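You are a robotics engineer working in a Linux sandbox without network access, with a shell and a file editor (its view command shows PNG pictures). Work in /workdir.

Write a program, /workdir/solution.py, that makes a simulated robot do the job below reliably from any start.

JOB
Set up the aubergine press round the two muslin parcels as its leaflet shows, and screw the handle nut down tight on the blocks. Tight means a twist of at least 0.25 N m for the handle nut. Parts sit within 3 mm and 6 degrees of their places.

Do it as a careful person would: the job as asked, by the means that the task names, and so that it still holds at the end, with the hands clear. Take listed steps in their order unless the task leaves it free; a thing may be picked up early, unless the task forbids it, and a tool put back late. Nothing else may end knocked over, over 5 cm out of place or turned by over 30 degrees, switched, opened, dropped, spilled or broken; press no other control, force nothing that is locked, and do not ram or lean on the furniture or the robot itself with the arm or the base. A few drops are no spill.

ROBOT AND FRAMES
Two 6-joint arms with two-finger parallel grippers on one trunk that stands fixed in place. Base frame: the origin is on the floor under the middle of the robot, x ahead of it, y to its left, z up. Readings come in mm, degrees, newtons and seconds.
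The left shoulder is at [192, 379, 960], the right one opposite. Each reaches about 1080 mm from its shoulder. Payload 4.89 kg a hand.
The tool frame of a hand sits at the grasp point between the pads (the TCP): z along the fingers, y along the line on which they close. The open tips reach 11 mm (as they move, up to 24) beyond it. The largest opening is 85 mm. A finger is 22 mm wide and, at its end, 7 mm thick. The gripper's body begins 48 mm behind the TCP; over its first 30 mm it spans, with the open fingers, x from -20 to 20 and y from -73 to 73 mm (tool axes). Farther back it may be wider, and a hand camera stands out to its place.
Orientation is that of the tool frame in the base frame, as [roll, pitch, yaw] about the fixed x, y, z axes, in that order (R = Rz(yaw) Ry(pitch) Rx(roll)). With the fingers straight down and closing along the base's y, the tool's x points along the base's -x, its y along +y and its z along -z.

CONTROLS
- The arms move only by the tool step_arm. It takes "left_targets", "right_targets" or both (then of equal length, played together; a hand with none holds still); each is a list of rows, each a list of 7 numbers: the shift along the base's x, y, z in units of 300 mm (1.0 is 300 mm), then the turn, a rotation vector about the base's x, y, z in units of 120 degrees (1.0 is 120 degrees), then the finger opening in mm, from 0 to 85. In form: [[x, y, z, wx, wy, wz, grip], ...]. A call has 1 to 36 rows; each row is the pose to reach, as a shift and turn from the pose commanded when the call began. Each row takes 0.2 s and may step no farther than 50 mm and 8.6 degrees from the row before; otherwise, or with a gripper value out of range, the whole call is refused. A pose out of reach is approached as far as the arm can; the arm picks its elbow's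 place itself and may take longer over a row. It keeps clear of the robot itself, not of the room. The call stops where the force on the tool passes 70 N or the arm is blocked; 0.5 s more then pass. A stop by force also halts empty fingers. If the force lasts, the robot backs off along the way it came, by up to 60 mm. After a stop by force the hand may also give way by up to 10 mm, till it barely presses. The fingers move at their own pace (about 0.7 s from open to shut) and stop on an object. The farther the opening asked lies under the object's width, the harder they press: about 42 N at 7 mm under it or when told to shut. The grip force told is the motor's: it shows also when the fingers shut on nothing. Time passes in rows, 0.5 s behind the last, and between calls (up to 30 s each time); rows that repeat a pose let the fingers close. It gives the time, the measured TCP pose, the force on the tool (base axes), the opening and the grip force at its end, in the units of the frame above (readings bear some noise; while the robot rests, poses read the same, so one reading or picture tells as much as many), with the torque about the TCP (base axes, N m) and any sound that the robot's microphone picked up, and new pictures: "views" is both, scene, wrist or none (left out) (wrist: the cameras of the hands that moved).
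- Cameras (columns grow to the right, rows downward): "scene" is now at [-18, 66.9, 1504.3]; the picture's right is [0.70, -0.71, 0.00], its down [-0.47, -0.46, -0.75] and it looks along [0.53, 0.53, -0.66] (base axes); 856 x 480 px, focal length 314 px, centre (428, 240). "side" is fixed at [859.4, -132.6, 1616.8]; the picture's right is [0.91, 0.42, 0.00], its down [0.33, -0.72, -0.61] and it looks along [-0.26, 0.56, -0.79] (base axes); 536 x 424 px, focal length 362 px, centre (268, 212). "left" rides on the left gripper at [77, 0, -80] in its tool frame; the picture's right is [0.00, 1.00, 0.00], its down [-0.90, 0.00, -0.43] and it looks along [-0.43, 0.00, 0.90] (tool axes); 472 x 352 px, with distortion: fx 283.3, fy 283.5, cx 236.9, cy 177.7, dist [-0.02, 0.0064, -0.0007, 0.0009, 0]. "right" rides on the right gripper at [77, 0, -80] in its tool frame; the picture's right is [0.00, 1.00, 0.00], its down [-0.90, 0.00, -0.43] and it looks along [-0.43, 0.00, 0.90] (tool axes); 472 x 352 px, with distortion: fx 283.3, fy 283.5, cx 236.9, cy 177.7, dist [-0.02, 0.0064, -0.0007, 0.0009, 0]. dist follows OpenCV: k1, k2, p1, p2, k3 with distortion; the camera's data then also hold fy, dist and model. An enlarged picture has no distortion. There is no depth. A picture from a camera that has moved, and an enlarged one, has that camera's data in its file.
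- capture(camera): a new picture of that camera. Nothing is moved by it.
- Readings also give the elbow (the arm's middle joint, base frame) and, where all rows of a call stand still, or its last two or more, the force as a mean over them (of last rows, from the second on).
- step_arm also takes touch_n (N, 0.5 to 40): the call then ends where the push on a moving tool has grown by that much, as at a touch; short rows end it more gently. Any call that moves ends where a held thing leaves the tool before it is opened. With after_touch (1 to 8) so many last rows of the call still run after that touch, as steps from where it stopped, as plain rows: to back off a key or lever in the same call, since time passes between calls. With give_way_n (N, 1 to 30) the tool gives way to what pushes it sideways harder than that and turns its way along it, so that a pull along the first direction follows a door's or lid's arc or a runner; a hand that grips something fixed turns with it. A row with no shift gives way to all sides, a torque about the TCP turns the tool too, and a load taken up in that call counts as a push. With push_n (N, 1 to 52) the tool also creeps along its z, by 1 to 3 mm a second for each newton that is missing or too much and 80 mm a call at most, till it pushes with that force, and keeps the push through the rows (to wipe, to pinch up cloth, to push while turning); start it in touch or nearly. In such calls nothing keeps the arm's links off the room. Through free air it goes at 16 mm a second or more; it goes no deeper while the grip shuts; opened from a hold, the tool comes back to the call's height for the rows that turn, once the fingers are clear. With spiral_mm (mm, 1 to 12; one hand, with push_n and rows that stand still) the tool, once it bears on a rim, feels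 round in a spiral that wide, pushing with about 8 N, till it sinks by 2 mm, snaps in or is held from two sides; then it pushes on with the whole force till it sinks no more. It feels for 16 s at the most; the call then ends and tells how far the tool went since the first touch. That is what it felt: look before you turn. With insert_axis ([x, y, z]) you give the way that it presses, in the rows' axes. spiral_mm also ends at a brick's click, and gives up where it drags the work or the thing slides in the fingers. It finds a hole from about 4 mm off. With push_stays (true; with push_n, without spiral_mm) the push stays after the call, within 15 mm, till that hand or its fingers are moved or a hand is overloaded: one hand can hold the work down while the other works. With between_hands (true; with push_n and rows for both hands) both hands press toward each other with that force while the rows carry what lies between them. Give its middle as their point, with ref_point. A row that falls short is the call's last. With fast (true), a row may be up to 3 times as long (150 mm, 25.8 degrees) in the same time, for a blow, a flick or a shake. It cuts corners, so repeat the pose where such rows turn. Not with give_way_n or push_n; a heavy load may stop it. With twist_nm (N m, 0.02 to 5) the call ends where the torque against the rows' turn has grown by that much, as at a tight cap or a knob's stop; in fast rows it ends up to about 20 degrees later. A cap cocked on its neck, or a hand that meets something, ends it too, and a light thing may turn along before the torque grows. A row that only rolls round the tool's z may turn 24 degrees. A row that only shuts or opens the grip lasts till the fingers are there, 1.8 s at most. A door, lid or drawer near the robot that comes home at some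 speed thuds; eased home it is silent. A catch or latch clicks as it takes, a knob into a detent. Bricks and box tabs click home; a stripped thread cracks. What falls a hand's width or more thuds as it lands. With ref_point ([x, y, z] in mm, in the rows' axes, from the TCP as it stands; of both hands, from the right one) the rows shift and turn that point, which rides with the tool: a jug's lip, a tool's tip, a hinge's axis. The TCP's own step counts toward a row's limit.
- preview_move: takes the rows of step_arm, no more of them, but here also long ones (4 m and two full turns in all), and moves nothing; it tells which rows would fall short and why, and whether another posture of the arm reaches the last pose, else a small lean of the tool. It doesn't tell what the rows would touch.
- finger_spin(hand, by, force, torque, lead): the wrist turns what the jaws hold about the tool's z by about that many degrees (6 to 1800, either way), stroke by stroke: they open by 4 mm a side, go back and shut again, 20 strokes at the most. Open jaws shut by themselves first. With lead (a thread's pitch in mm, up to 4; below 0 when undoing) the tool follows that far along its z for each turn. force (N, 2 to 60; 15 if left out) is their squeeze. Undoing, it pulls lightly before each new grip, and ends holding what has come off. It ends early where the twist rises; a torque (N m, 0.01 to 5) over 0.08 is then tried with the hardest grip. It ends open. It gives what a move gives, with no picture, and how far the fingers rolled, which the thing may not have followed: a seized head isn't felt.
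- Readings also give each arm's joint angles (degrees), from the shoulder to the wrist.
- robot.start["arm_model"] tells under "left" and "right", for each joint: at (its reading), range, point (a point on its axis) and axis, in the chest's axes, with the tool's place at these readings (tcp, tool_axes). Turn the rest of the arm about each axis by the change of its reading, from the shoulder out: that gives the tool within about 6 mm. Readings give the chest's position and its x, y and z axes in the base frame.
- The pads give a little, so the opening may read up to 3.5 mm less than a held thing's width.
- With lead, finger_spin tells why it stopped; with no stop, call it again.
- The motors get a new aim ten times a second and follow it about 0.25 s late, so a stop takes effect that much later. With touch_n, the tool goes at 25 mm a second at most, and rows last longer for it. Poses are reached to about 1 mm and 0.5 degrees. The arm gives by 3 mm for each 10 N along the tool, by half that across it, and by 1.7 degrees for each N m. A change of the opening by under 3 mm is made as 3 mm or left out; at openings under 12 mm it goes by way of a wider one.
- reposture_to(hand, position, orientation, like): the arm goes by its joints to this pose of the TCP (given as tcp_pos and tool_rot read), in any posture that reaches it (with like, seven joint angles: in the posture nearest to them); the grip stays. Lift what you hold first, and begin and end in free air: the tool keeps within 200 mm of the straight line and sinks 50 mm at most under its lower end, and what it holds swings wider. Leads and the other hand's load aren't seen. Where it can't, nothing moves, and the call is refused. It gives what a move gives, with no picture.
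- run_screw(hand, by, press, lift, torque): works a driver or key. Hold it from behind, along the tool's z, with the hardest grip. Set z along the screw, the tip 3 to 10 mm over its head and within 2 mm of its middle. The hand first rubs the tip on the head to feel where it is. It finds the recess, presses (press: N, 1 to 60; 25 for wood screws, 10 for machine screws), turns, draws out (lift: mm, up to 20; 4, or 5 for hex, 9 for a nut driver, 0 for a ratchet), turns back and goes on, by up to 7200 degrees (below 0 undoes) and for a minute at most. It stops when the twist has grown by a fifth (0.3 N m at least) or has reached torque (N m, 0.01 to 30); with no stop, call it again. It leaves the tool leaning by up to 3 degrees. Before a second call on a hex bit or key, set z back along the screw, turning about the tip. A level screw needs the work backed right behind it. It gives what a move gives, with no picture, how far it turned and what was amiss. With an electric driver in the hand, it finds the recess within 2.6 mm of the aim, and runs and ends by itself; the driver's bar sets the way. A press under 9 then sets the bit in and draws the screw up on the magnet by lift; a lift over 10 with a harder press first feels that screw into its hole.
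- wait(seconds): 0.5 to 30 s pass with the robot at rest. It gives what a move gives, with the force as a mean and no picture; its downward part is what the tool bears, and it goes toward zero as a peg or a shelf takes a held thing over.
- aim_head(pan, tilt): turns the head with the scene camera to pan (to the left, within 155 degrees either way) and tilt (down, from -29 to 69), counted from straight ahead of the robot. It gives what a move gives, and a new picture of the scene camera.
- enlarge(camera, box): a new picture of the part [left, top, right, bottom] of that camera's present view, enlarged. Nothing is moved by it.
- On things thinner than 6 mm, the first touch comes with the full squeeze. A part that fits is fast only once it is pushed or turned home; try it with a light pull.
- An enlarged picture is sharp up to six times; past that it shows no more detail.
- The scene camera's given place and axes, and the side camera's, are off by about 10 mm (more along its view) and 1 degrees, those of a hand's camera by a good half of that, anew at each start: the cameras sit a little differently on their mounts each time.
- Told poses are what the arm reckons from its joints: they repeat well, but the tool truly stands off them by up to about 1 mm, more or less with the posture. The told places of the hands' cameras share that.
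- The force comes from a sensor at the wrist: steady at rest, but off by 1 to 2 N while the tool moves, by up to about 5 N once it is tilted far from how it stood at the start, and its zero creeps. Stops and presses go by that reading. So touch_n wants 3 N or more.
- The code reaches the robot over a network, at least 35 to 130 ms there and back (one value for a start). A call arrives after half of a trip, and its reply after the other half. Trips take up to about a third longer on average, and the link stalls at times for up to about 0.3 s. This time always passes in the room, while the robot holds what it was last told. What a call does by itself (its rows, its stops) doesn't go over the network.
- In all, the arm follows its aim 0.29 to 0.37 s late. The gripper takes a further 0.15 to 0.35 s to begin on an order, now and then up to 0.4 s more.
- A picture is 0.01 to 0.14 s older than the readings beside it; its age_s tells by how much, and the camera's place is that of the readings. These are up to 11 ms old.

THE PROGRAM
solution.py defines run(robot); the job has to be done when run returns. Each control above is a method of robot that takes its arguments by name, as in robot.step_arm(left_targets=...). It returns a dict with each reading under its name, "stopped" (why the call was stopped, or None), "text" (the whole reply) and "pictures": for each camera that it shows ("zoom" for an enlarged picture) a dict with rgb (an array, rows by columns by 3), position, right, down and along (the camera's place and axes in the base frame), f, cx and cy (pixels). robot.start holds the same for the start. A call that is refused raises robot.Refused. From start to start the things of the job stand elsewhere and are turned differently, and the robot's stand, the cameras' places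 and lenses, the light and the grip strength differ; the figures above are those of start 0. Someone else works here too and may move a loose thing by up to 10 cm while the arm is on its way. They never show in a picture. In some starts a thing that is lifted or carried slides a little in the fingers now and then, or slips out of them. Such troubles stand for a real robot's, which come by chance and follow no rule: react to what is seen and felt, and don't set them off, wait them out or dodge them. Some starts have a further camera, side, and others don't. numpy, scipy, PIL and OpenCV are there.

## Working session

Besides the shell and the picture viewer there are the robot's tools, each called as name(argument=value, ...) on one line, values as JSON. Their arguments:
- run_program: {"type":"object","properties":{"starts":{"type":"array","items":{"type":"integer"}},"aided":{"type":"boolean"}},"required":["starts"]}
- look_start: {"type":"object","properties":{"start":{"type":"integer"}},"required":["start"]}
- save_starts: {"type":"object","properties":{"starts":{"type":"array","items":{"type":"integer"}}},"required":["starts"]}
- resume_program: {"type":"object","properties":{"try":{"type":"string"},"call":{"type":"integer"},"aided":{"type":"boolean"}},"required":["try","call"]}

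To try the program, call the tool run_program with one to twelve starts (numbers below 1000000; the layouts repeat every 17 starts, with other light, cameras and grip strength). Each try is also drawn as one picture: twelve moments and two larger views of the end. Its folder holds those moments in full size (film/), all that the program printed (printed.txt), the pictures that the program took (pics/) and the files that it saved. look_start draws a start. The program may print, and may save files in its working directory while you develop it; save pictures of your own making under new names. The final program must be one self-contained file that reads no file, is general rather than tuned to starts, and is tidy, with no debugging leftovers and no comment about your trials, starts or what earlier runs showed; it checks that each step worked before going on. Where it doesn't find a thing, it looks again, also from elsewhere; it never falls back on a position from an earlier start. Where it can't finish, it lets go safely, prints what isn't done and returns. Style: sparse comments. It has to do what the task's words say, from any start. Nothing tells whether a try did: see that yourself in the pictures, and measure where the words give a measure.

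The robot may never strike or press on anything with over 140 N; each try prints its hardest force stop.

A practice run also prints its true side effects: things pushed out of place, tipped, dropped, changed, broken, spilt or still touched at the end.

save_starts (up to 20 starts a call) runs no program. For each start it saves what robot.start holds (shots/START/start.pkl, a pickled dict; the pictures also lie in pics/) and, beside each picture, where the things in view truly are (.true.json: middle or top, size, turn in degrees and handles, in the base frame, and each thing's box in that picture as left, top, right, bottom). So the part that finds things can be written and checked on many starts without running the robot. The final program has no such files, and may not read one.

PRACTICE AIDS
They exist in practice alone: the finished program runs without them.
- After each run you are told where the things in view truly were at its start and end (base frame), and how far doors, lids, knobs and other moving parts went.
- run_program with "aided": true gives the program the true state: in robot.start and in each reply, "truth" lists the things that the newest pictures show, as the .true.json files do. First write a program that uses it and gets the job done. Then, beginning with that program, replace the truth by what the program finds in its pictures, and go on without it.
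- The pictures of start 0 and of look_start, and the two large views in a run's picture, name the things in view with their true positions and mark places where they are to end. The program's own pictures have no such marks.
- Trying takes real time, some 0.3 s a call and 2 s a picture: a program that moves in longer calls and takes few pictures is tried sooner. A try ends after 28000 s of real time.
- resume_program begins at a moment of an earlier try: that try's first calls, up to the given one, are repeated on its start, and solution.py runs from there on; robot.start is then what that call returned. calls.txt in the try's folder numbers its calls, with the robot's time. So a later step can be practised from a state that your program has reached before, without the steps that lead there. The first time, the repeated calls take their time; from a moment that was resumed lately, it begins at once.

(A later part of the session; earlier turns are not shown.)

```bash
cd /workdir; cat src/e_grasps.py src/d_arm.py
```

```text
# ---------------------------------------------------------------- parts and grasps

Grasp = namedtuple("Grasp", "pose width cost")
Plan = namedtuple("Plan", "cost arm body start grasp opening goal")
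Step = namedtuple("Step", "shape places")
Entry = namedtuple("Entry", "outward hover straight drop sag")
Part = namedtuple("Part", "count sure entry grasps rests flips")


def pinches(tips, yaw, tilt, width, cost=0.0):
    """Both ways round to have the fingertips at a point of a part, closing along its y turned by yaw."""
    pose = shift(*tips) @ turn(z=yaw) @ turn(y=tilt) @ DOWN @ shift(z=-tip_reach(width))
    return [Grasp(pose @ turn(z=roll), width, cost + abs(tilt) / 10) for roll in (0, 180)]


def grasps_for(shape):
    """A positive tilt leans the hand toward the x that goes with the closing direction."""
    grasps = []
    for side in (-1, 1):
        if shape is STAVE:
            for tilt in (0, 10, 20, 30, 38)[side < 0:]:
                grasps += pinches((-13 * side * np.tan(np.radians(tilt)), 0, 83), 0, side * tilt, 12)
            for tilt in (45, 60):
                grasps += pinches((0, 0, 78), 0, side * tilt, 12, 3)
            for tilt in (0, 15, 30, 40, 50, 60)[side < 0:]:
                back = 11 * np.cos(np.radians(tilt)) - 5 if tilt >= 30 else -tilt / 5
                grasps += pinches((0, side * back, 78), 90, side * tilt, 32, 4)
        elif shape is PARCEL:
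            for offset, tilt in ((19, 12), (18, 20), (17.5, 30)):
                grasps += pinches((side * offset, 25, 37), 0, side * tilt, 34.5)
        elif shape is HOOP:
            for yaw in range(0, 180, 15):
                grasps += pinches(apply(turn(z=yaw), (0, side * 59, 14.5)), yaw, 0, 16)
        elif shape is BOARD:
            for tilt in (0, 7, 14)[side < 0:]:
                grasps += pinches((0, 24.6, 22.5 + tilt / 10), 90, side * tilt, 12.4, tilt / 5)
            for tilt in (0, 15, 30):
                grasps += pinches((side * 17, 24.6, 13 + tilt / 6), 0, side * tilt, 12, 5)
        elif shape is BLOCK:
            for tilt in (0, 10, -10, 20, -20):
                grasps += pinches((side * 4, 0, 14), 0, tilt, 72)
            for tilt in (35, 45, 55):
                grasps += pinches((side, 0, 13), 0, side * tilt, 72)
            for tilt in (0, 12, 24, -12):
                grasps += pinches((0, side * 21, 14), 90, side * tilt, 20, 1.0)
        elif shape is PAN:
            for yaw in range(0, 180, 20):
                grasps += pinches(apply(turn(z=yaw), (-7 * side, 0, 127)), yaw, side * 45, 12)
        else:
            for tilt in (0, 8)[side < 0:]:
                grasps += pinches((0, 0, 13 + tilt / 5), 0, side * tilt, 29.5, tilt / 4)
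    return grasps


def part(shape, count, sure, entry, falls=(), flip=None):
    """What the job needs to know of a kind of part: falls turn it onto its other sides, flip onto itself."""
    centred = shift(*-shape.middle)
    rests = [raised(fall @ centred, -Body(shape, fall @ centred).heights[0]) for fall in falls]
    flips = [] if flip is None else [inv(centred) @ flip @ centred]
    return shape, Part(count, sure, Entry(*entry), grasps_for(shape), [np.eye(4), *rests], [np.eye(4), *flips])


KIT = dict([part(PARCEL, 2, 0.42, (25, 22, 12, 0, 6)),
            part(STAVE, 8, 0.3, (12, 32, 24, 0, 9), (turn(x=90), turn(y=90)), turn(y=180)),
            part(HOOP, 1, 0.36, (0, 58, 54, 1.5, 3)),
            part(BOARD, 2, 0.3, (8, 50, 44, 0, 5)),
            part(BLOCK, 2, 0.45, (8, 28, 22, 0, 2.4), (turn(y=90),), turn(y=180)),
            part(NUT, 1, 0.22, (0, 26, 20, 0, 6)),
            part(PAN, 1, 1, (0, 0, 0, 0, 0))])
ROUND = (HOOP, NUT)
NUT_START, NUT_SEAT = 134.6, 123.5
HUB_GRASP = min(KIT[NUT].grasps, key=lambda grasp: grasp.cost)
RELEASE = 5.5


def leaflet_steps():
    """Each step's shape with its equally good places in the pan's frame."""
    def turns(pose, step):
        return [pose @ turn(z=yaw) for yaw in range(0, 360, step)]
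    steps = [Step(PARCEL, [turn(z=yaw) @ shift(0, 0.8, PLATFORM)]) for yaw in (0, 180)]
    steps += [Step(STAVE, turns(turn(z=yaw) @ at(SLOT_RADIUS, 0, SLOT_FLOOR, 90), 180)) for yaw in range(0, 360, 45)]
    steps += [Step(HOOP, turns(shift(z=96.5), 15))]
    steps += [Step(BOARD, [at(0, 0, 77.5, yaw)]) for yaw in (0, 180)]
    steps += [Step(BLOCK, turns(shift(x, 0, 99.5), 180)) for x in (-SEAT_OFFSET, SEAT_OFFSET)]
    return steps + [Step(NUT, turns(shift(z=NUT_START), 15))]


def misfit(body, goals):
    """How far a body's middle is off the nearest of the goals, and by what angle."""
    errors = [(body.middle - apply(goal, body.shape.middle), norm(untwist(inv(goal) @ body.pose)[3:])) for goal in goals]
    offset, angle = min(errors, key=lambda error: error[1])
    return offset, lean(body.pose) if body.shape in ROUND else angle


def strain(arm, pose, rise):
    """A cost for a pose near the arm's limits; infinite if it, or the pose above it, is out of reach."""
    low = pose[2, 2] < -0.45 and arm.posture(pose, 16.0)
    high = low and arm.posture(raised(pose, rise), 16.0)
    if not high:
        return np.inf
    return max(0, 40 - min(low.bend, high.bend)) / 8 + max(0, abs(low.roll) - 110) / 40


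def strains(arms, shape, poses):
    """The cost of holding a part at each pose, by each arm, with each grasp."""
    return np.array([[[strain(arm, pose @ grasp.pose, 60) + grasp.cost / 2 for grasp in KIT[shape].grasps]
                      for arm in arms] for pose in poses])


def twins(body):
    return [body.pose @ flip for flip in KIT[body.shape].flips]


def best_plan(arms, body, goals, obstacles, shunned):
    """The cheapest way for one arm to take a part and set it at one of the goals, or None."""
    starts, best = twins(body), None
    costs = strains(arms, body.shape, starts)[:, None] + strains(arms, body.shape, goals)
    for index in np.argsort(costs, axis=None)[:400]:
        start, goal, arm, grasp = np.unravel_index(index, costs.shape)
        start, goal, arm, grasp = starts[start], goals[goal], arms[arm], KIT[body.shape].grasps[grasp]
        cost = costs.flat[index]
        if cost >= (best.cost if best else np.inf):
            break
        setting = arm.clearance(goal @ grasp.pose, obstacles, min(85, grasp.width + RELEASE - 1), 6.0)
        for play in (16, 12, 7) if setting >= 0 else ():
            opening = min(85, grasp.width + play)
            taking = arm.clearance(start @ grasp.pose, obstacles, opening, 6.0)
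            if taking > 2:
                cost += (28 - taking - setting - play) / 4 + shunned[arm, id(grasp)]
                if best is None or cost < best.cost:
                    best = Plan(cost, arm, body, start, grasp, opening, goal)
                break
    return best


def relay_plan(arms, body, spots, goals, obstacles, shunned):
    """A plan that stands a part on one of the spots so that it can go on to a goal from there, or None."""
    stops = [at(*spot, TABLE, yaw) @ shift(*-body.shape.middle[:2]) for spot in spots
             for yaw in range(0, body.shape.period, 30)]
    if not stops:
        return None
    costs = strains(arms, body.shape, stops)
    there, onward = (strains(arms, body.shape, poses).min(0) + costs for poses in (twins(body), goals))
    costs = there.min((1, 2)) + onward.min((1, 2))
    found = []
    for k in np.argsort(costs)[:40]:
        if costs[k] >= min([cost for cost, _ in found], default=np.inf) - 1:
            break
        first = best_plan(arms, body, [stops[k]], obstacles, shunned)
        second = first and best_plan(arms, Body(body.shape, stops[k]), goals, obstacles, Counter())
        if second:
            found.append((first.cost + second.cost, first))
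    return min(found, key=lambda option: option[0])[1] if found else None


# ---------------------------------------------------------------- arms

UPPER_ARM, FOREARM, WRIST_SIDE, WRIST_LINK, HAND_LENGTH = 425.0, 392.0, 134.0, 100.0, 242.0
Posture = namedtuple("Posture", "swing bend roll wrist forearm")


def spin_and_tilt(pose):
    """Splits a tool's orientation into a spin about the vertical and a tilt from it."""
    axis = np.cross(-UP, pose[:3, 2])
    tilt = axis / max(norm(axis), 1e-9) * np.degrees(np.arctan2(norm(axis), -pose[2, 2]))
    return heading((turn(*-tilt) @ pose @ DOWN)[:, 0]), tilt


class Arm:
    def __init__(self, robot, name):
        self.robot, self.name = robot, name
        self.side = 1 if name == "left" else -1
        self.shoulder = np.add(robot.start["chest position"], robot.start["arm_model"][name]["point"][0])
        self.mount, self.cast, self.calibrated = np.eye(4), (-12, 10), False
        self.load, self.offset, self.blocked = None, np.zeros(3), []
        self.read(robot.start)
        self.opening = min(85.0, self.width)

    def read(self, reply):
        self.pose = shift(*(self.offset + reply[self.name + "_tcp_pos"]))
        self.pose[:3, :3] = Rotation.from_euler("xyz", reply[self.name + "_tool_rot"], degrees=True).as_matrix()
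        self.force = np.array(reply[self.name + "_force"])
        self.torque = np.array(reply[self.name + "_torque"])
        self.width = reply[self.name + "_gripper_width"]
        self.squeeze = reply[self.name + "_gripper_force"]
        self.stopped = reply["stopped"]

    def posture(self, pose, bend=20.0):
        """The elbow-up posture for a tool pose, or None if it is out of reach."""
        along = pose[:3, 2]
        wrist = pose[:3, 3] - HAND_LENGTH * along
        out = wrist - self.shoulder
        if norm(out[:2]) < 330:
            return None
        swing = np.radians(heading(out)) + self.side * np.arcsin(WRIST_SIDE / norm(out[:2]))
        ahead, beside = np.array([np.cos(swing), np.sin(swing), 0]), np.array([-np.sin(swing), np.cos(swing), 0])
        link = np.cross(along, beside)
        link /= norm(link)
        span = np.hypot((out - WRIST_LINK * link) @ ahead, (out - WRIST_LINK * link)[2])
        cosine = (span ** 2 - UPPER_ARM ** 2 - FOREARM ** 2) / (2 * UPPER_ARM * FOREARM)
        roll = np.degrees(np.arctan2(np.cross(pose[:3, 0], link) @ along, -link @ pose[:3, 0]))
        if not -0.85 < cosine < np.cos(np.radians(bend)) or abs(roll) > 185 - bend:
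            return None
        joint = wrist - WRIST_LINK * link
        return Posture(np.degrees(swing), np.degrees(np.arccos(cosine)), roll,
                       wrist, joint + self.side * 127 * beside)

    def between(self, a, b, length=45.0, angle=8.0):
        """Poses from a to b, turning the way that the wrist's range allows."""
        (spin_a, tilt_a), (spin_b, tilt_b) = spin_and_tilt(a), spin_and_tilt(b)
        spin = wrap(spin_b - spin_a)
        ends = [self.posture(pose, 5.0) for pose in (a, b)]
        if all(ends):
            rough = ends[1].swing - ends[1].roll - ends[0].swing + ends[0].roll
            spin = rough + wrap(spin - rough)
        count = max(1, int(np.ceil(max(norm(b[:3, 3] - a[:3, 3]) / length,
                                       np.hypot(spin, norm(tilt_b - tilt_a)) / angle))))
        return [shift(*(a[:3, 3] + t * (b - a)[:3, 3])) @ turn(*(tilt_a + t * (tilt_b - tilt_a)))
                @ turn(z=spin_a + t * spin) @ DOWN for t in np.arange(1, count + 1) / count]

    def play(self, poses, opening=None, **options):
        """Runs through the poses, a row each, until the end or a stop."""
        self.opening = self.opening if opening is None else float(np.clip(opening, 0, 85))
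        poses = list(poses)
        while poses:
            rows = []
            for pose in poses[:36]:
                rotation = Rotation.from_matrix(pose[:3, :3] @ self.pose[:3, :3].T).as_rotvec(degrees=True)
                if rows and norm(rotation) > 170:
                    break
                rows.append([*(pose - self.pose)[:3, 3] / 300, *rotation / 120, self.opening])
            del poses[:len(rows)]
            self.read(self.robot.step_arm(**{self.name + "_targets": rows}, **options))
            if self.stopped:
                return False
        return True

    def move(self, *targets, opening=None, length=45.0, rest=1, **options):
        poses = [self.pose]
        for target in targets:
            poses += self.between(poses[-1], target, length)
        return self.play(poses[1:] + poses[-1:] * rest, opening, **options)

    def lower(self, target, straight, slow=5.0, touch=6.0):
        """Goes to the target, straight down from that height and slowly at the end; stops at a touch."""
        above = raised(target, min(straight, self.pose[2, 3] - target[2, 3]))
        near = raised(target, min(slow, above[2, 3] - target[2, 3]))
        self.play(self.between(self.pose, above, 5.0, 2.0) + [above] + self.between(above, near, 5.0)
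                  + self.between(near, target, 1.8) + [target], touch_n=touch)

    def feel_in(self):
        """Searches in a spiral for the seat of what the hand holds."""
        rows = [[0] * 6 + [self.opening]] * 2
        self.read(self.robot.step_arm(**{self.name + "_targets": rows}, push_n=8, spiral_mm=3, insert_axis=[0, 0, -1]))

    def rise(self, height):
        self.move(raised(self.pose, min(height, 15)), raised(self.pose, height), length=18)

    def roll(self, angle, step=22.5, **options):
        """Turns the tool about its own axis; clockwise is positive for a hand that points down."""
        count = int(np.ceil(abs(angle) / step))
        rows = [[0, 0, 0, *self.pose[:3, 2] * angle * (k + 1) / count / 120, self.opening] for k in range(count)]
        self.read(self.robot.step_arm(**{self.name + "_targets": rows}, **options))
        return not self.stopped

    def grip(self, opening):
        self.play([self.pose] * 3, opening)

    @property
    def held(self):
        return Body(self.load.shape, self.pose @ self.load.pose)

    @property
    def gripping(self):
        return self.squeeze > 5 and self.width > self.opening + 2

    def look(self, points=None):
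        """A view from the hand's camera, enlarged to fit the points."""
        if points is None:
            picture = self.robot.capture(camera=self.name)["pictures"][self.name]
        else:
            local = apply(inv(self.pose @ CAMERA @ self.mount), points)
            pixels = local[:, :2] / np.maximum(local[:, 2:], 1) * HAND_FOCAL + HAND_PICTURE / 2
            low, high = np.clip(pixels.min(0) - 12, 0, HAND_PICTURE), np.clip(pixels.max(0) + 12, 0, HAND_PICTURE)
            half = HAND_PICTURE / 2 * np.clip(((high - low) / HAND_PICTURE).max(), 0.22, 0.98)
            middle = np.clip((low + high) / 2, half, HAND_PICTURE - half)
            picture = self.robot.enlarge(camera=self.name, box=np.r_[middle - half, middle + half].tolist())["pictures"]["zoom"]
        view = View(picture, self.mount, self.width, self.cast)
        self.offset += (view.tool - self.pose)[:3, 3]
        self.pose = view.tool
        return view

    def clearance(self, pose, obstacles, opening=None, limit=30.0):
        """The free space round the hand and the wrist; negative where they would hit or fall short."""
        posture = self.posture(pose, 12.0)
        if posture is None:
            return -100.0
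        hand = Body(gripper(round(self.opening if opening is None else opening)), pose)
        joints = np.array([posture.wrist, posture.forearm, (posture.wrist + posture.forearm) / 2])
        gaps = [limit, apply(pose, hand.shape.corners)[:, 2].min() + 3 - TABLE, joints[:, 2].min() - 70 - TABLE]
        for body in obstacles:
            gaps += [hand.gap(body, limit), body.distance(joints).min() - 70]
        return min(gaps)

    def viewpoints(self, target, distance, obstacles, aim=(0, 0)):
        """All free tool poses that have the target at that distance, aim degrees off the picture's middle."""
        poses = []
        for yaw, pitch in product(range(0, 360, 20), (-40, -25, -10, 5, 20, 35)):
            attitude = turn(z=yaw) @ turn(y=pitch) @ DOWN
            sight = apply(attitude @ CAMERA @ turn(*aim), (0, 0, distance))
            pose = shift(*(target - sight)) @ attitude
            high = apply(pose, gripper(85).corners)[:, 2].min() > TABLE + 135
            if high and self.posture(pose, 28.0) and self.clearance(pose, obstacles, 85) >= 25:
                poses.append(pose)
        return [pose for pose in poses if all(norm((pose - spot)[:3, 3]) > 90 for spot in self.blocked)]

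    def route(self, target, obstacles):
        """Waypoints of a free way to the target: straight, or up, across and down, or else by a random search."""
        def room(pose):
            gap = self.clearance(pose, obstacles, limit=16.0)
            if self.load is not None:
                load = Body(self.load.shape, pose @ self.load.pose)
                gap = min([gap, load.heights[0] - TABLE - 20] + [load.gap(body, 16.0) for body in obstacles])
            return gap

        def needed(pose):
            return min([15.0] + [slack + 0.1 * norm((pose - end)[:3, 3]) for end, slack in ends])

        def free(*stops):
            return all(room(p) >= needed(p) for a, b in zip(stops, stops[1:]) for p in self.between(a, b, 15.0, 6.0))

        if room(target) < -1:
            raise Trouble(f"the {self.name} arm has no room at its goal")
        ends = [(end, max(room(end), -3) - 3) for end in (self.pose, target)]
        top = max(self.pose[2, 3], target[2, 3])
        for height in (None, top, top + 35, top + 70, top + 110, top + 160):
            way = [] if height is None else [raised(p, height - p[2, 3]) for p in (self.pose, target)]
            if free(self.pose, *way, target):
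                return [*way, target]
        trees, random = ([[self.pose]], [[target]]), np.random.default_rng(0)
        for k in range(600):
            own, other = trees[k % 2], trees[1 - k % 2]
            way = own[random.integers(len(own))]
            turning = self.between(way[-1], other[0][0])
            pose = (turning[random.integers(len(turning))] if random.random() < 0.5 else way[-1]).copy()
            pose[:3, 3] = way[-1][:3, 3] + random.uniform((-90, -80, 0), (60, 80, 70)) * random.choice((0.4, 1))
            if free(way[-1], pose):
                own.append([*way, pose])
                rest = min(other, key=lambda w: norm((w[-1] - pose)[:3, 3]))
                if free(pose, rest[-1]):
                    way = (own[-1] + rest[::-1])[::1 - 2 * (k % 2)]
                    for i in range(len(way) - 2, 0, -1):
                        if free(way[i - 1], way[i + 1]):
                            del way[i]
                    return way[1:]
        raise Trouble(f"the {self.name} arm has no free way")

    def travel(self, target, obstacles, opening=None):
        self.move(*self.route(target, obstacles), opening=opening, rest=2)
        if self.stopped or norm((self.pose - target)[:3, 3]) > 6:
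            self.blocked.append(target)
            raise Trouble(f"the {self.name} arm didn't arrive ({self.stopped})")
```

```bash
cd /workdir; sed -n 1,420p src/f_job.py
```

```text
# ---------------------------------------------------------------- the bench

class Bench:
    """Knows where things are, and looks for them."""

    def __init__(self, robot):
        self.robot = robot
        self.arms = [Arm(robot, name) for name in HANDS]
        self.pan = self.frame = None
        self.fixtures, self.loose, self.built, self.views, self.refuted = [], [], {}, [], []

    def things(self, *without):
        return [body for body in (self.pan, *self.loose, *self.built.values()) if body and body not in without]

    def obstacles(self, *without):
        return self.things(*without) + self.fixtures

    def missing(self, shape):
        return KIT[shape].count - sum(body.shape is shape for body in self.things())

    @property
    def ready(self):
        return [arm for arm in self.arms if arm.calibrated]

    def park(self, arm):
        """Draws an arm back toward its shoulder, as far from the pan as the room allows."""
        places = [shift(*arm.shoulder[:2]) @ turn(z=bearing) @ shift(470, 0, 1080) @ DOWN for bearing in range(-25, 26, 5)]
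        places = [place for place in places if arm.clearance(place, self.fixtures, 85) > 25] or places
        pan = np.zeros(3) if self.pan is None else self.pan.middle
        place = max(places, key=lambda p: arm.side * np.cross(pan - arm.shoulder, p[:3, 3] - arm.shoulder)[2])
        if norm((place - arm.pose)[:3, 3]) > 60:
            arm.travel(place, self.obstacles())

    def employ(self, arm):
        for other in self.arms:
            if other is not arm:
                self.park(other)

    def head_views(self):
        yield View(self.robot.start["pictures"]["scene"])
        for arm in self.arms:
            self.park(arm)
        for pan in (0, 40, -40):
            yield View(self.robot.aim_head(pan=pan, tilt=40)["pictures"]["scene"])
        if "side" in self.robot.start["pictures"]:
            yield View(self.robot.capture(camera="side")["pictures"]["side"])

    def find_press(self, first=0):
        for view in islice(self.head_views(), first, None):
            centre = spot_pan(view, (750, 0), 750)
            table = None if centre is None else spot_table(view, centre)
            if table is not None:
                leaflet = spot_leaflet(view, centre)
                self.pan, self.frame = Body(PAN, at(*centre, TABLE)), table
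                self.fixtures = [Body(ROOM, table), Body(LEAFLET, table @ shift(y=200) if leaflet is None else leaflet)]
                return
        raise Trouble("the pan on its table isn't in sight")

    def calibrate(self, arm):
        """Finds the hand camera's mount and the pan from six views of it."""
        poses = []
        for distance, *aim in ((250, 0, 0), (330, 10, 22), (330, 10, -22), (250, 0, 0), (380, -14, 0), (300, 14, 0)):
            options = arm.viewpoints(self.pan.pose[:3, 3] + 25 * UP, distance, self.obstacles(), aim)
            options = [p for p in options if (p @ CAMERA)[2, 2] < -0.72]
            if options:
                poses.append(max(options, key=lambda p: -0.01 * lean(p) + min(
                    [2.0] + [norm(p[:3, :3] - q[:3, :3]) for q in poses])))
        if len(poses) < 5:
            return
        self.employ(arm)
        sightings = []
        for pose in 3 * sorted(poses, key=lambda p: arm.posture(p).roll):
            arm.travel(pose, self.obstacles(), opening=85)
            view = arm.look(apply(self.pan.pose, prism(arc(115), 0, 30)))
            pan = sight_pan(view, self.pan.pose[:2, 3])
            if pan is None:
                centre = spot_pan(arm.look(), self.pan.pose[:2, 3], 250)
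                self.pan.pose = self.pan.pose if centre is None else at(*centre, TABLE)
                continue
            self.pan.pose = at(*pan.pose[:2, 3], TABLE)
            sightings = [*sightings, (view, pan)][-len(poses):]
            result = solve_mount(sightings) if len(sightings) == len(poses) else None
            if result is not None:
                (arm.mount, self.pan.pose), arm.cast, arm.calibrated = result, table_colour(sightings), True
                log("cal", arm.name, untwist(arm.mount), self.pan)
                return

    def views_of(self, spot):
        """Three views of a spot on the table, from different sides."""
        target, views = np.r_[spot[:2], TABLE + 50], []
        arm = min(self.ready, key=lambda a: norm(a.shoulder - target))
        self.employ(arm)
        options = arm.viewpoints(target, 400, self.obstacles(), (8, 0)) or arm.viewpoints(target, 520, self.obstacles(), (8, 0))
        outward = np.sign(apply(inv(self.frame), target)[0]) or 1
        for x, y in ((-95, -160), (105, -90), (5, 80))[:len(options)]:
            eye, now = target + self.frame[:3, :3] @ (outward * x, y, 0), arm.posture(arm.pose, 5)
            costs = [norm((p @ CAMERA)[:2, 3] - eye[:2]) + 0.4 * abs(arm.posture(p).roll - (now.roll if now else 0))
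                     for p in options]
            arm.travel(options.pop(np.argmin(costs)), self.obstacles(), opening=85)
            views.append(arm.look())
        self.views = (self.views + views)[-9:]
        return views

    def on_table(self, body, views):
        x, y, _ = apply(inv(self.frame), body.middle)
        showing = sum(view.shows(body.middle[None], self.fixtures)[0] for view in views)
        return abs(x) < HALF_WIDTH and y > -FRONT - 15 and showing > 1 and min(map(body.gap, self.fixtures)) > -10

    def gather(self, views, spot, shapes, fallen):
        """Adds the missing parts of these shapes that the views show round a spot."""
        found = []
        for shape in filter(self.missing, shapes):
            for rest in KIT[shape].rests[:None if fallen else 1]:
                for body in search(shape, views, spot, 280, rest=rest, count=KIT[shape].count + 3):
                    if self.on_table(body, views):
                        fit(body, views, on_level(body, height=3), windows=(3, 2, 1.5))
                        found.append((likeness(body, rest, views) / KIT[shape].sure, body))
        for merit, body in sorted(found, key=lambda candidate: -candidate[0]):
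            if merit > 1 and self.missing(body.shape) and sum(norm(body.middle - p) < 8 for p in self.refuted) < 2:
                if all(body.gap(other) > -2.5 for other in self.things()):
                    settle(body, views, self.things())
                    self.loose.append(body)
                    log("found", body, merit, view=views[0] if fallen else None, bodies=[body])

    def survey(self):
        for x, shapes in ((-265, (STAVE, HOOP)), (265, (PARCEL, BOARD, BLOCK, NUT))):
            spot = apply(self.frame, (x, 25, 0))
            views = self.views_of(spot)
            self.gather(views, spot, shapes if views else (), False)
            if views and any(map(self.missing, shapes)):
                self.gather(views, spot, shapes, True)

    def look_round(self, spot):
        """Looks afresh at everything round a spot."""
        views = self.views_of(spot)
        if not views:
            return
        if norm((self.pan.middle - spot)[:2]) < 180:
            self.find_pan(views)
        for body in list(self.loose):
            showing = [v for v in views if v.frames(apply(body.pose, body.shape.corners)).all()]
            if len(showing) > 1 and support(body, showing, self.things(body)) < 0.4:
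                self.loose.remove(body)
                log("gone", body)
        self.gather(views, spot, KIT, True)

    def seek(self, shape):
        """Searches the table until no part of that shape is missing."""
        for x, y in ((-265, 25), (265, 25), (0, -40), (-330, 200), (330, 200), (-450, -40), (450, -40)):
            if self.missing(shape):
                self.look_round(apply(self.frame, (x, y, 0)))

    def find_pan(self, views):
        def merit(pan):
            built = [Body(b.shape, pan.pose @ inv(self.pan.pose) @ b.pose) for b in self.built.values()]
            fit(pan, views, on_level(pan), built, (3, 2, 1.5, 1))
            spout = np.mean([is_red(v, apply(pan.pose, box(-6, 6, -99, -92, 22, 23))) for v in views])
            return support(pan, views, built) + 0.1 * spout
        guesses = [self.pan, *search(PAN, views, self.pan.middle, 150, TABLE, count=2)]
        pans = [Body(PAN, guess.pose @ turn(z=yaw)) for guess in guesses for yaw in range(0, 360, 45)]
        best, pan = max(((merit(pan), pan) for pan in pans), key=lambda option: option[0])
        log("find_pan", pan, best, view=views[0], bodies=[pan])
        if best > 0.45:
            self.move_press(pan.pose)

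    def move_press(self, pose):
        for body in self.built.values():
            body.pose = pose @ inv(self.pan.pose) @ body.pose
        self.pan.pose = pose

    def check_press(self, view, others=()):
        pan, others = Body(PAN, self.pan.pose), [*self.built.values(), *others]
        fit(pan, [view], on_level(pan, 2, 1), others, (2, 1.5, 1, 0.8))
        log("pan", untwist(inv(self.pan.pose) @ pan.pose)[[0, 1, 5]], support(pan, [view], others), view=view, bodies=[pan] + others)
        if support(pan, [view], others) < 0.42:
            raise Lost(self.pan)
        self.move_press(pan.pose)

    def free_spots(self, shape):
        """Places on the bare table, near the pan, where a part can stand."""
        reach = norm((shape.corners - shape.middle)[:, :2], axis=1).max() + 12
        patch, spots = np.vstack([prism(arc(r, 10), TABLE, TABLE) for r in (reach / 2, reach)]), []
        grid = ground(self.pan.middle, 240, 20, TABLE + 10).reshape(-1, 3)
        room = np.min([body.distance(grid) for body in self.obstacles()], axis=0)
        for spot in sorted(grid[room > reach + 15, :2], key=lambda p: norm(p - self.pan.middle[:2]) + 0.3 * norm(p)):
            table, other = bare_table(patch + np.r_[spot, 0], self.views, self.things())
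            if (table > 0).all() and other.sum() < 0.08 * table.sum() and all(norm(spot - s) > 45 for s in spots):
                spots.append(spot)
        return spots[:10]


# ---------------------------------------------------------------- the job

STEPS = leaflet_steps()
TWIST_AIM, TWIST_ENOUGH = 0.44, 0.3


class Job(Bench):
    def __init__(self, robot):
        super().__init__(robot)
        self.surveyed = self.tight = False
        self.doubts, self.shunned, self.plan = [], Counter(), None

    def goals(self, k):
        """The poses of step k's part; a block's run through the two boards' seats as these lie."""
        shape, places = STEPS[k]
        if shape is BLOCK:
            seats = [apply(inv(self.pan.pose) @ board.pose, [(x, 24.6, 0) for x in (-SEAT_OFFSET, SEAT_OFFSET)])
                     for board in self.built.values() if board.shape is BOARD]
            a, b = (pair[abs(pair[:, 0] - places[0][0, 3]).argmin()] for pair in seats)
            places = [at((a[0] + b[0]) / 2, 0, places[0][2, 3], heading(a - b) + yaw) for yaw in (-90, 90)]
        return [raised(self.pan.pose @ place, KIT[shape].entry.drop) for place in places]

    def choose(self, k):
        """The plan for step k that leaves the easiest parts for the like steps after it, and whether it is direct."""
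        shape, goals = STEPS[k].shape, self.goals(k)
        if all(body.shape is not shape for body in self.loose):
            self.seek(shape)
        bodies = [body for body in self.loose if body.shape is shape]
        later = [j for j, step in enumerate(STEPS) if step.shape is shape and j != k and j not in self.built]
        taking = [strains(self.ready, shape, twins(body)).min(0) for body in bodies]
        setting = [strains(self.ready, shape, self.goals(j)).min(0) for j in later]
        costs = np.array([[min((a + b).min(), 10) for b in setting] for a in taking]).reshape(len(bodies), len(later))
        below = [body for body in self.built.values() if shape is HOOP and body.shape is STAVE]
        options = []
        for i, body in enumerate(bodies):
            rest = np.delete(costs, i, 0)
            plan = best_plan(self.ready, body, goals, self.obstacles(body, *below), self.shunned)
            options.append((rest[linear_sum_assignment(rest)].sum() + (plan.cost if plan else 14), body, plan))
        for _, body, plan in sorted(options, key=lambda option: option[0]):
            if plan is not None:
                return plan, True
            plan = relay_plan(self.ready, body, self.free_spots(shape), goals, self.obstacles(body, *below), self.shunned)
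            if plan is not None:
                return plan, False
        self.doubts += [body.middle for body in bodies[:1]] + [self.pan.middle]
        raise Trouble(f"no {shape.name} can be brought to its place")

    def take(self, plan):
        arm, body, grasp = plan.arm, plan.body, plan.grasp
        body.pose, others = plan.start, self.things(body)

        def look():
            view, before = arm.look(apply(body.pose, body.shape.corners)), body.middle
            fit(body, [view], on_level(body), others)
            log("look", body, body.middle - before, support(body, [view], others), view=view, bodies=[body])
            return support(body, [view], others), norm(body.middle - before)

        def give_up():
            arm.rise(60)
            self.loose.remove(body)
            self.refuted.append(body.middle)
            raise Lost(body)

        self.employ(arm)
        hover = 22 + body.heights[1] - apply(body.pose @ grasp.pose, gripper(round(grasp.width)).corners)[:, 2].min()
        arm.travel(raised(body.pose @ grasp.pose, hover), self.obstacles(), plan.opening)
        first, _ = look()
        if first < 0.45:
            give_up()
        target = body.pose @ grasp.pose
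        arm.lower(raised(target, -1.0 if body.shape is BOARD else 0), hover - 10)
        log("down", untwist(inv(target) @ arm.pose), arm.force, arm.stopped)
        second, moved = look()
        if second < 0.6 * first or moved > 3 or arm.pose[2, 3] > target[2, 3] + 2.5:
            give_up()
        arm.grip(grasp.width - 8)
        log("grip", arm.width, arm.squeeze, arm.force)
        if not arm.gripping or abs(arm.width + 0.5 - grasp.width) > 3:
            arm.grip(plan.opening)
            give_up()
        self.loose.remove(body)
        arm.load = Body(body.shape, inv(arm.pose) @ body.pose)
        arm.rise(50)
        self.check_hold(arm, arm.look(apply(arm.held.pose, body.shape.corners)))

    def check_hold(self, arm, view, others=()):
        """Measures how the part lies in the fingers now."""
        if not arm.gripping:
            raise Trouble(f"the {arm.load.shape.name} slipped out")
        body = arm.held
        fit(body, [view], in_fingers(body, arm.pose, 0.2, 0.3), others, (2, 1.5, 1, 0.8))
        log("hold", untwist(inv(arm.held.pose) @ body.pose), support(body, [view], others), arm.width, view=view, bodies=[body])
        arm.load.pose = inv(arm.pose) @ body.pose

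    def let_go(self, arm):
        body = arm.held
        arm.grip(arm.width + RELEASE)
        arm.load = None
        arm.rise(60)
        return body

    def set_down(self, arm, goal, anyhow=False):
        """Stands the held part on the table or a tray; anyhow lets it go at whatever height it touches."""
        arm.travel(raised(goal @ inv(arm.load.pose), 45), self.obstacles())
        self.check_hold(arm, arm.look(apply(arm.held.pose, arm.load.shape.corners)))
        arm.lower(raised(goal @ inv(arm.load.pose), -8), 40, slow=20, touch=5)
        log("set_down", untwist(inv(goal) @ arm.held.pose), arm.force, arm.stopped)
        height = arm.held.pose[2, 3] - goal[2, 3]
        if not arm.gripping or height > 7 and not anyhow:
            raise Trouble("the part didn't come down on the table")
        body = self.let_go(arm)
        body.pose = shift(*(body.pose - goal)[:2, 3]) @ goal
        if abs(height) < 3:
            self.loose.append(body)
        else:
            self.doubts.append(body.middle)

    def look_at_press(self, arm, clear=True):
        """Checks the pan and, while it hangs clear of its seat, the held part."""
        view = arm.look(np.vstack([apply(self.pan.pose, prism(arc(95), 0, 30)), apply(arm.held.pose, arm.load.shape.corners)]))
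        if clear or not arm.gripping:
            self.check_hold(arm, view, self.things())
        self.check_press(view, [arm.held])
        return view

    def put(self, arm, k, goal):
        """Seats the held part as step k asks and lets go of it."""
        shape, entry, place = STEPS[k].shape, KIT[STEPS[k].shape].entry, inv(self.pan.pose) @ goal
        outward = self.pan.pose[:3, :2] @ apply(place, shape.middle)[:2]
        outward *= entry.outward / max(norm(outward), 1)

        def target():
            return self.pan.pose @ place @ inv(arm.load.pose)

        hovers = [shift(*outward * share) @ raised(target(), entry.hover) for share in (1, 0.7, 0.4, 0.2)]
        arm.travel(next((pose for pose in hovers if arm.posture(pose, 14.0)), hovers[-1]), self.obstacles())
        for attempt in range(3):
            self.look_at_press(arm)
            if arm.clearance(target(), self.obstacles(), arm.width + 3) < -2:
                raise Trouble(f"the {shape.name} lies badly in the fingers")
            arm.lower(raised(target(), 0 if entry.drop else -2.5), entry.straight, 18 if shape in (STAVE, NUT) else 8)
            log("set", untwist(inv(target()) @ arm.pose), arm.force, arm.torque, arm.stopped)
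            if attempt and shape in (STAVE, NUT) and arm.gripping and (arm.pose - target())[2, 3] > entry.sag:
                arm.feel_in()
                log("spiral", untwist(inv(target()) @ arm.pose), arm.force, arm.stopped)
            if entry.drop and arm.stopped:
                arm.rise(0.8)
            view, body = self.look_at_press(arm, False), arm.held
            height = misfit(body, [self.pan.pose @ place])[0][2]
            down = height < entry.sag + 1.8 * attempt * (shape is BLOCK)
            if down and not entry.drop:
                body.pose = raised(body.pose, -height)
                if shape is not STAVE:
                    fit(body, [view], on_level(body, 0.5, 0.5), self.things(), (2, 1.5, 1, 0.8))
                arm.load.pose = inv(arm.pose) @ body.pose
            offset, angle = misfit(body, [self.pan.pose @ place])
            log("seat", offset, angle, "height", height, support(body, [view], self.things()), view=view, bodies=[body])
            if down and (shape is STAVE or norm(offset[:2]) < 1.5 + 0.4 * attempt and angle < 3.5):
                self.built[k] = Body(shape, raised(self.let_go(arm).pose, -entry.drop))
                return
            arm.rise(6 if down else 12)
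        if shape is BOARD and height > 25:
            self.loose.append(self.built.pop([step.shape for step in STEPS].index(HOOP)))
        raise Trouble(f"the {shape.name} doesn't go into its place")

    def inspect(self, arm, k):
        """Checks the part just set, and the others of its kind; what sits wrong counts as loose again."""
        view = arm.look(apply(self.pan.pose, prism(arc(90), 0, 110)))
        self.check_press(view)
        for j, body in list(self.built.items()):
            if body.shape is not STEPS[k].shape:
                continue
            goals, others = [self.pan.pose @ place for place in STEPS[j].places], self.things(body)
            tries = [Body(body.shape, pose) for pose in (body.pose, min(goals, key=lambda goal: norm(goal - body.pose)))]
            for seen in tries:
                fit(seen, [view], on_level(seen, height=0.3, tilt=0.5), others)
            sure, seen = max(((support(seen, [view], others), seen) for seen in tries), key=lambda option: option[0])
            offset, angle = misfit(seen, goals)
            wrong = norm(offset[:2]) > 2.6 or offset[2] > 3 or angle > 5
            log("placed" if j == k else "  other", j, offset, angle, sure, *["WRONG"][:int(wrong)], view=view if j == k else None, bodies=[seen])
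            if j == k and sure < 0.4:
                raise Lost(self.built.pop(j))
            if j == k or sure > 0.7:
                body.pose = seen.pose
                if wrong:
                    self.loose.append(self.built.pop(j))
        if k not in self.built:
            raise Trouble(f"the {STEPS[k].shape.name} sits wrong")

    def bend_over(self, pan):
        """How far the better arm's elbow is still bent with its hand over the spindle."""
        postures = [arm.posture(pan @ at(0, 0, NUT_START + 28, yaw) @ HUB_GRASP.pose, 1.0)
                    for arm in self.ready for yaw in (0, 180)]
        return max((posture.bend for posture in postures if posture), default=0)

    def fetch_press(self):
        """Lifts the press by its spindle and sets it down nearer to the robot."""
        aside = apply(inv(self.frame), self.pan.middle)[0]
        moves = [shift(*self.frame[:3, :3] @ (-aside * way / 200, -way, 0)) for way in range(20, 200, 5)]
        move = next((move for move in moves if self.bend_over(move @ self.pan.pose) > 37), moves[-1])
        plan = best_plan(self.ready, self.pan, [move @ self.pan.pose], self.loose + self.fixtures, self.shunned)
        if plan is None:
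            raise Trouble("the press is out of reach")
        arm, whole = plan.arm, prism(arc(95), 0, 100)
        self.employ(arm)
        arm.travel(raised(self.pan.pose @ plan.grasp.pose, 50), self.obstacles(), opening=40)
        self.check_press(arm.look(apply(self.pan.pose, whole)))
        grip = self.pan.pose @ plan.grasp.pose
        arm.lower(grip, 40)
        arm.grip(3)
        log("fetch", move[:2, 3], arm.width, arm.force, arm.stopped)
        if not arm.gripping or abs(arm.width - plan.grasp.width) > 3:
            arm.grip(40)
            raise Lost(self.pan)
        arm.move(raised(grip, 14), length=4)
        log("lift", arm.width, arm.force, arm.stopped)
        arm.move(move @ raised(grip, 14), length=5, touch_n=15)
        arm.lower(raised(arm.pose, -20), 20, slow=20, touch=8)
        log("fetched", untwist(inv(move @ grip) @ arm.pose), arm.force, arm.stopped)
        self.move_press(shift(*(arm.pose - grip)[:2, 3]) @ self.pan.pose)
        arm.grip(40)
        arm.rise(50)
        self.check_press(arm.look(apply(self.pan.pose, whole)))

    def grip_nut(self, arm, nut):
        """Takes the hub between the bar's arms, with the wrist wound back."""
        grasp = HUB_GRASP
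```

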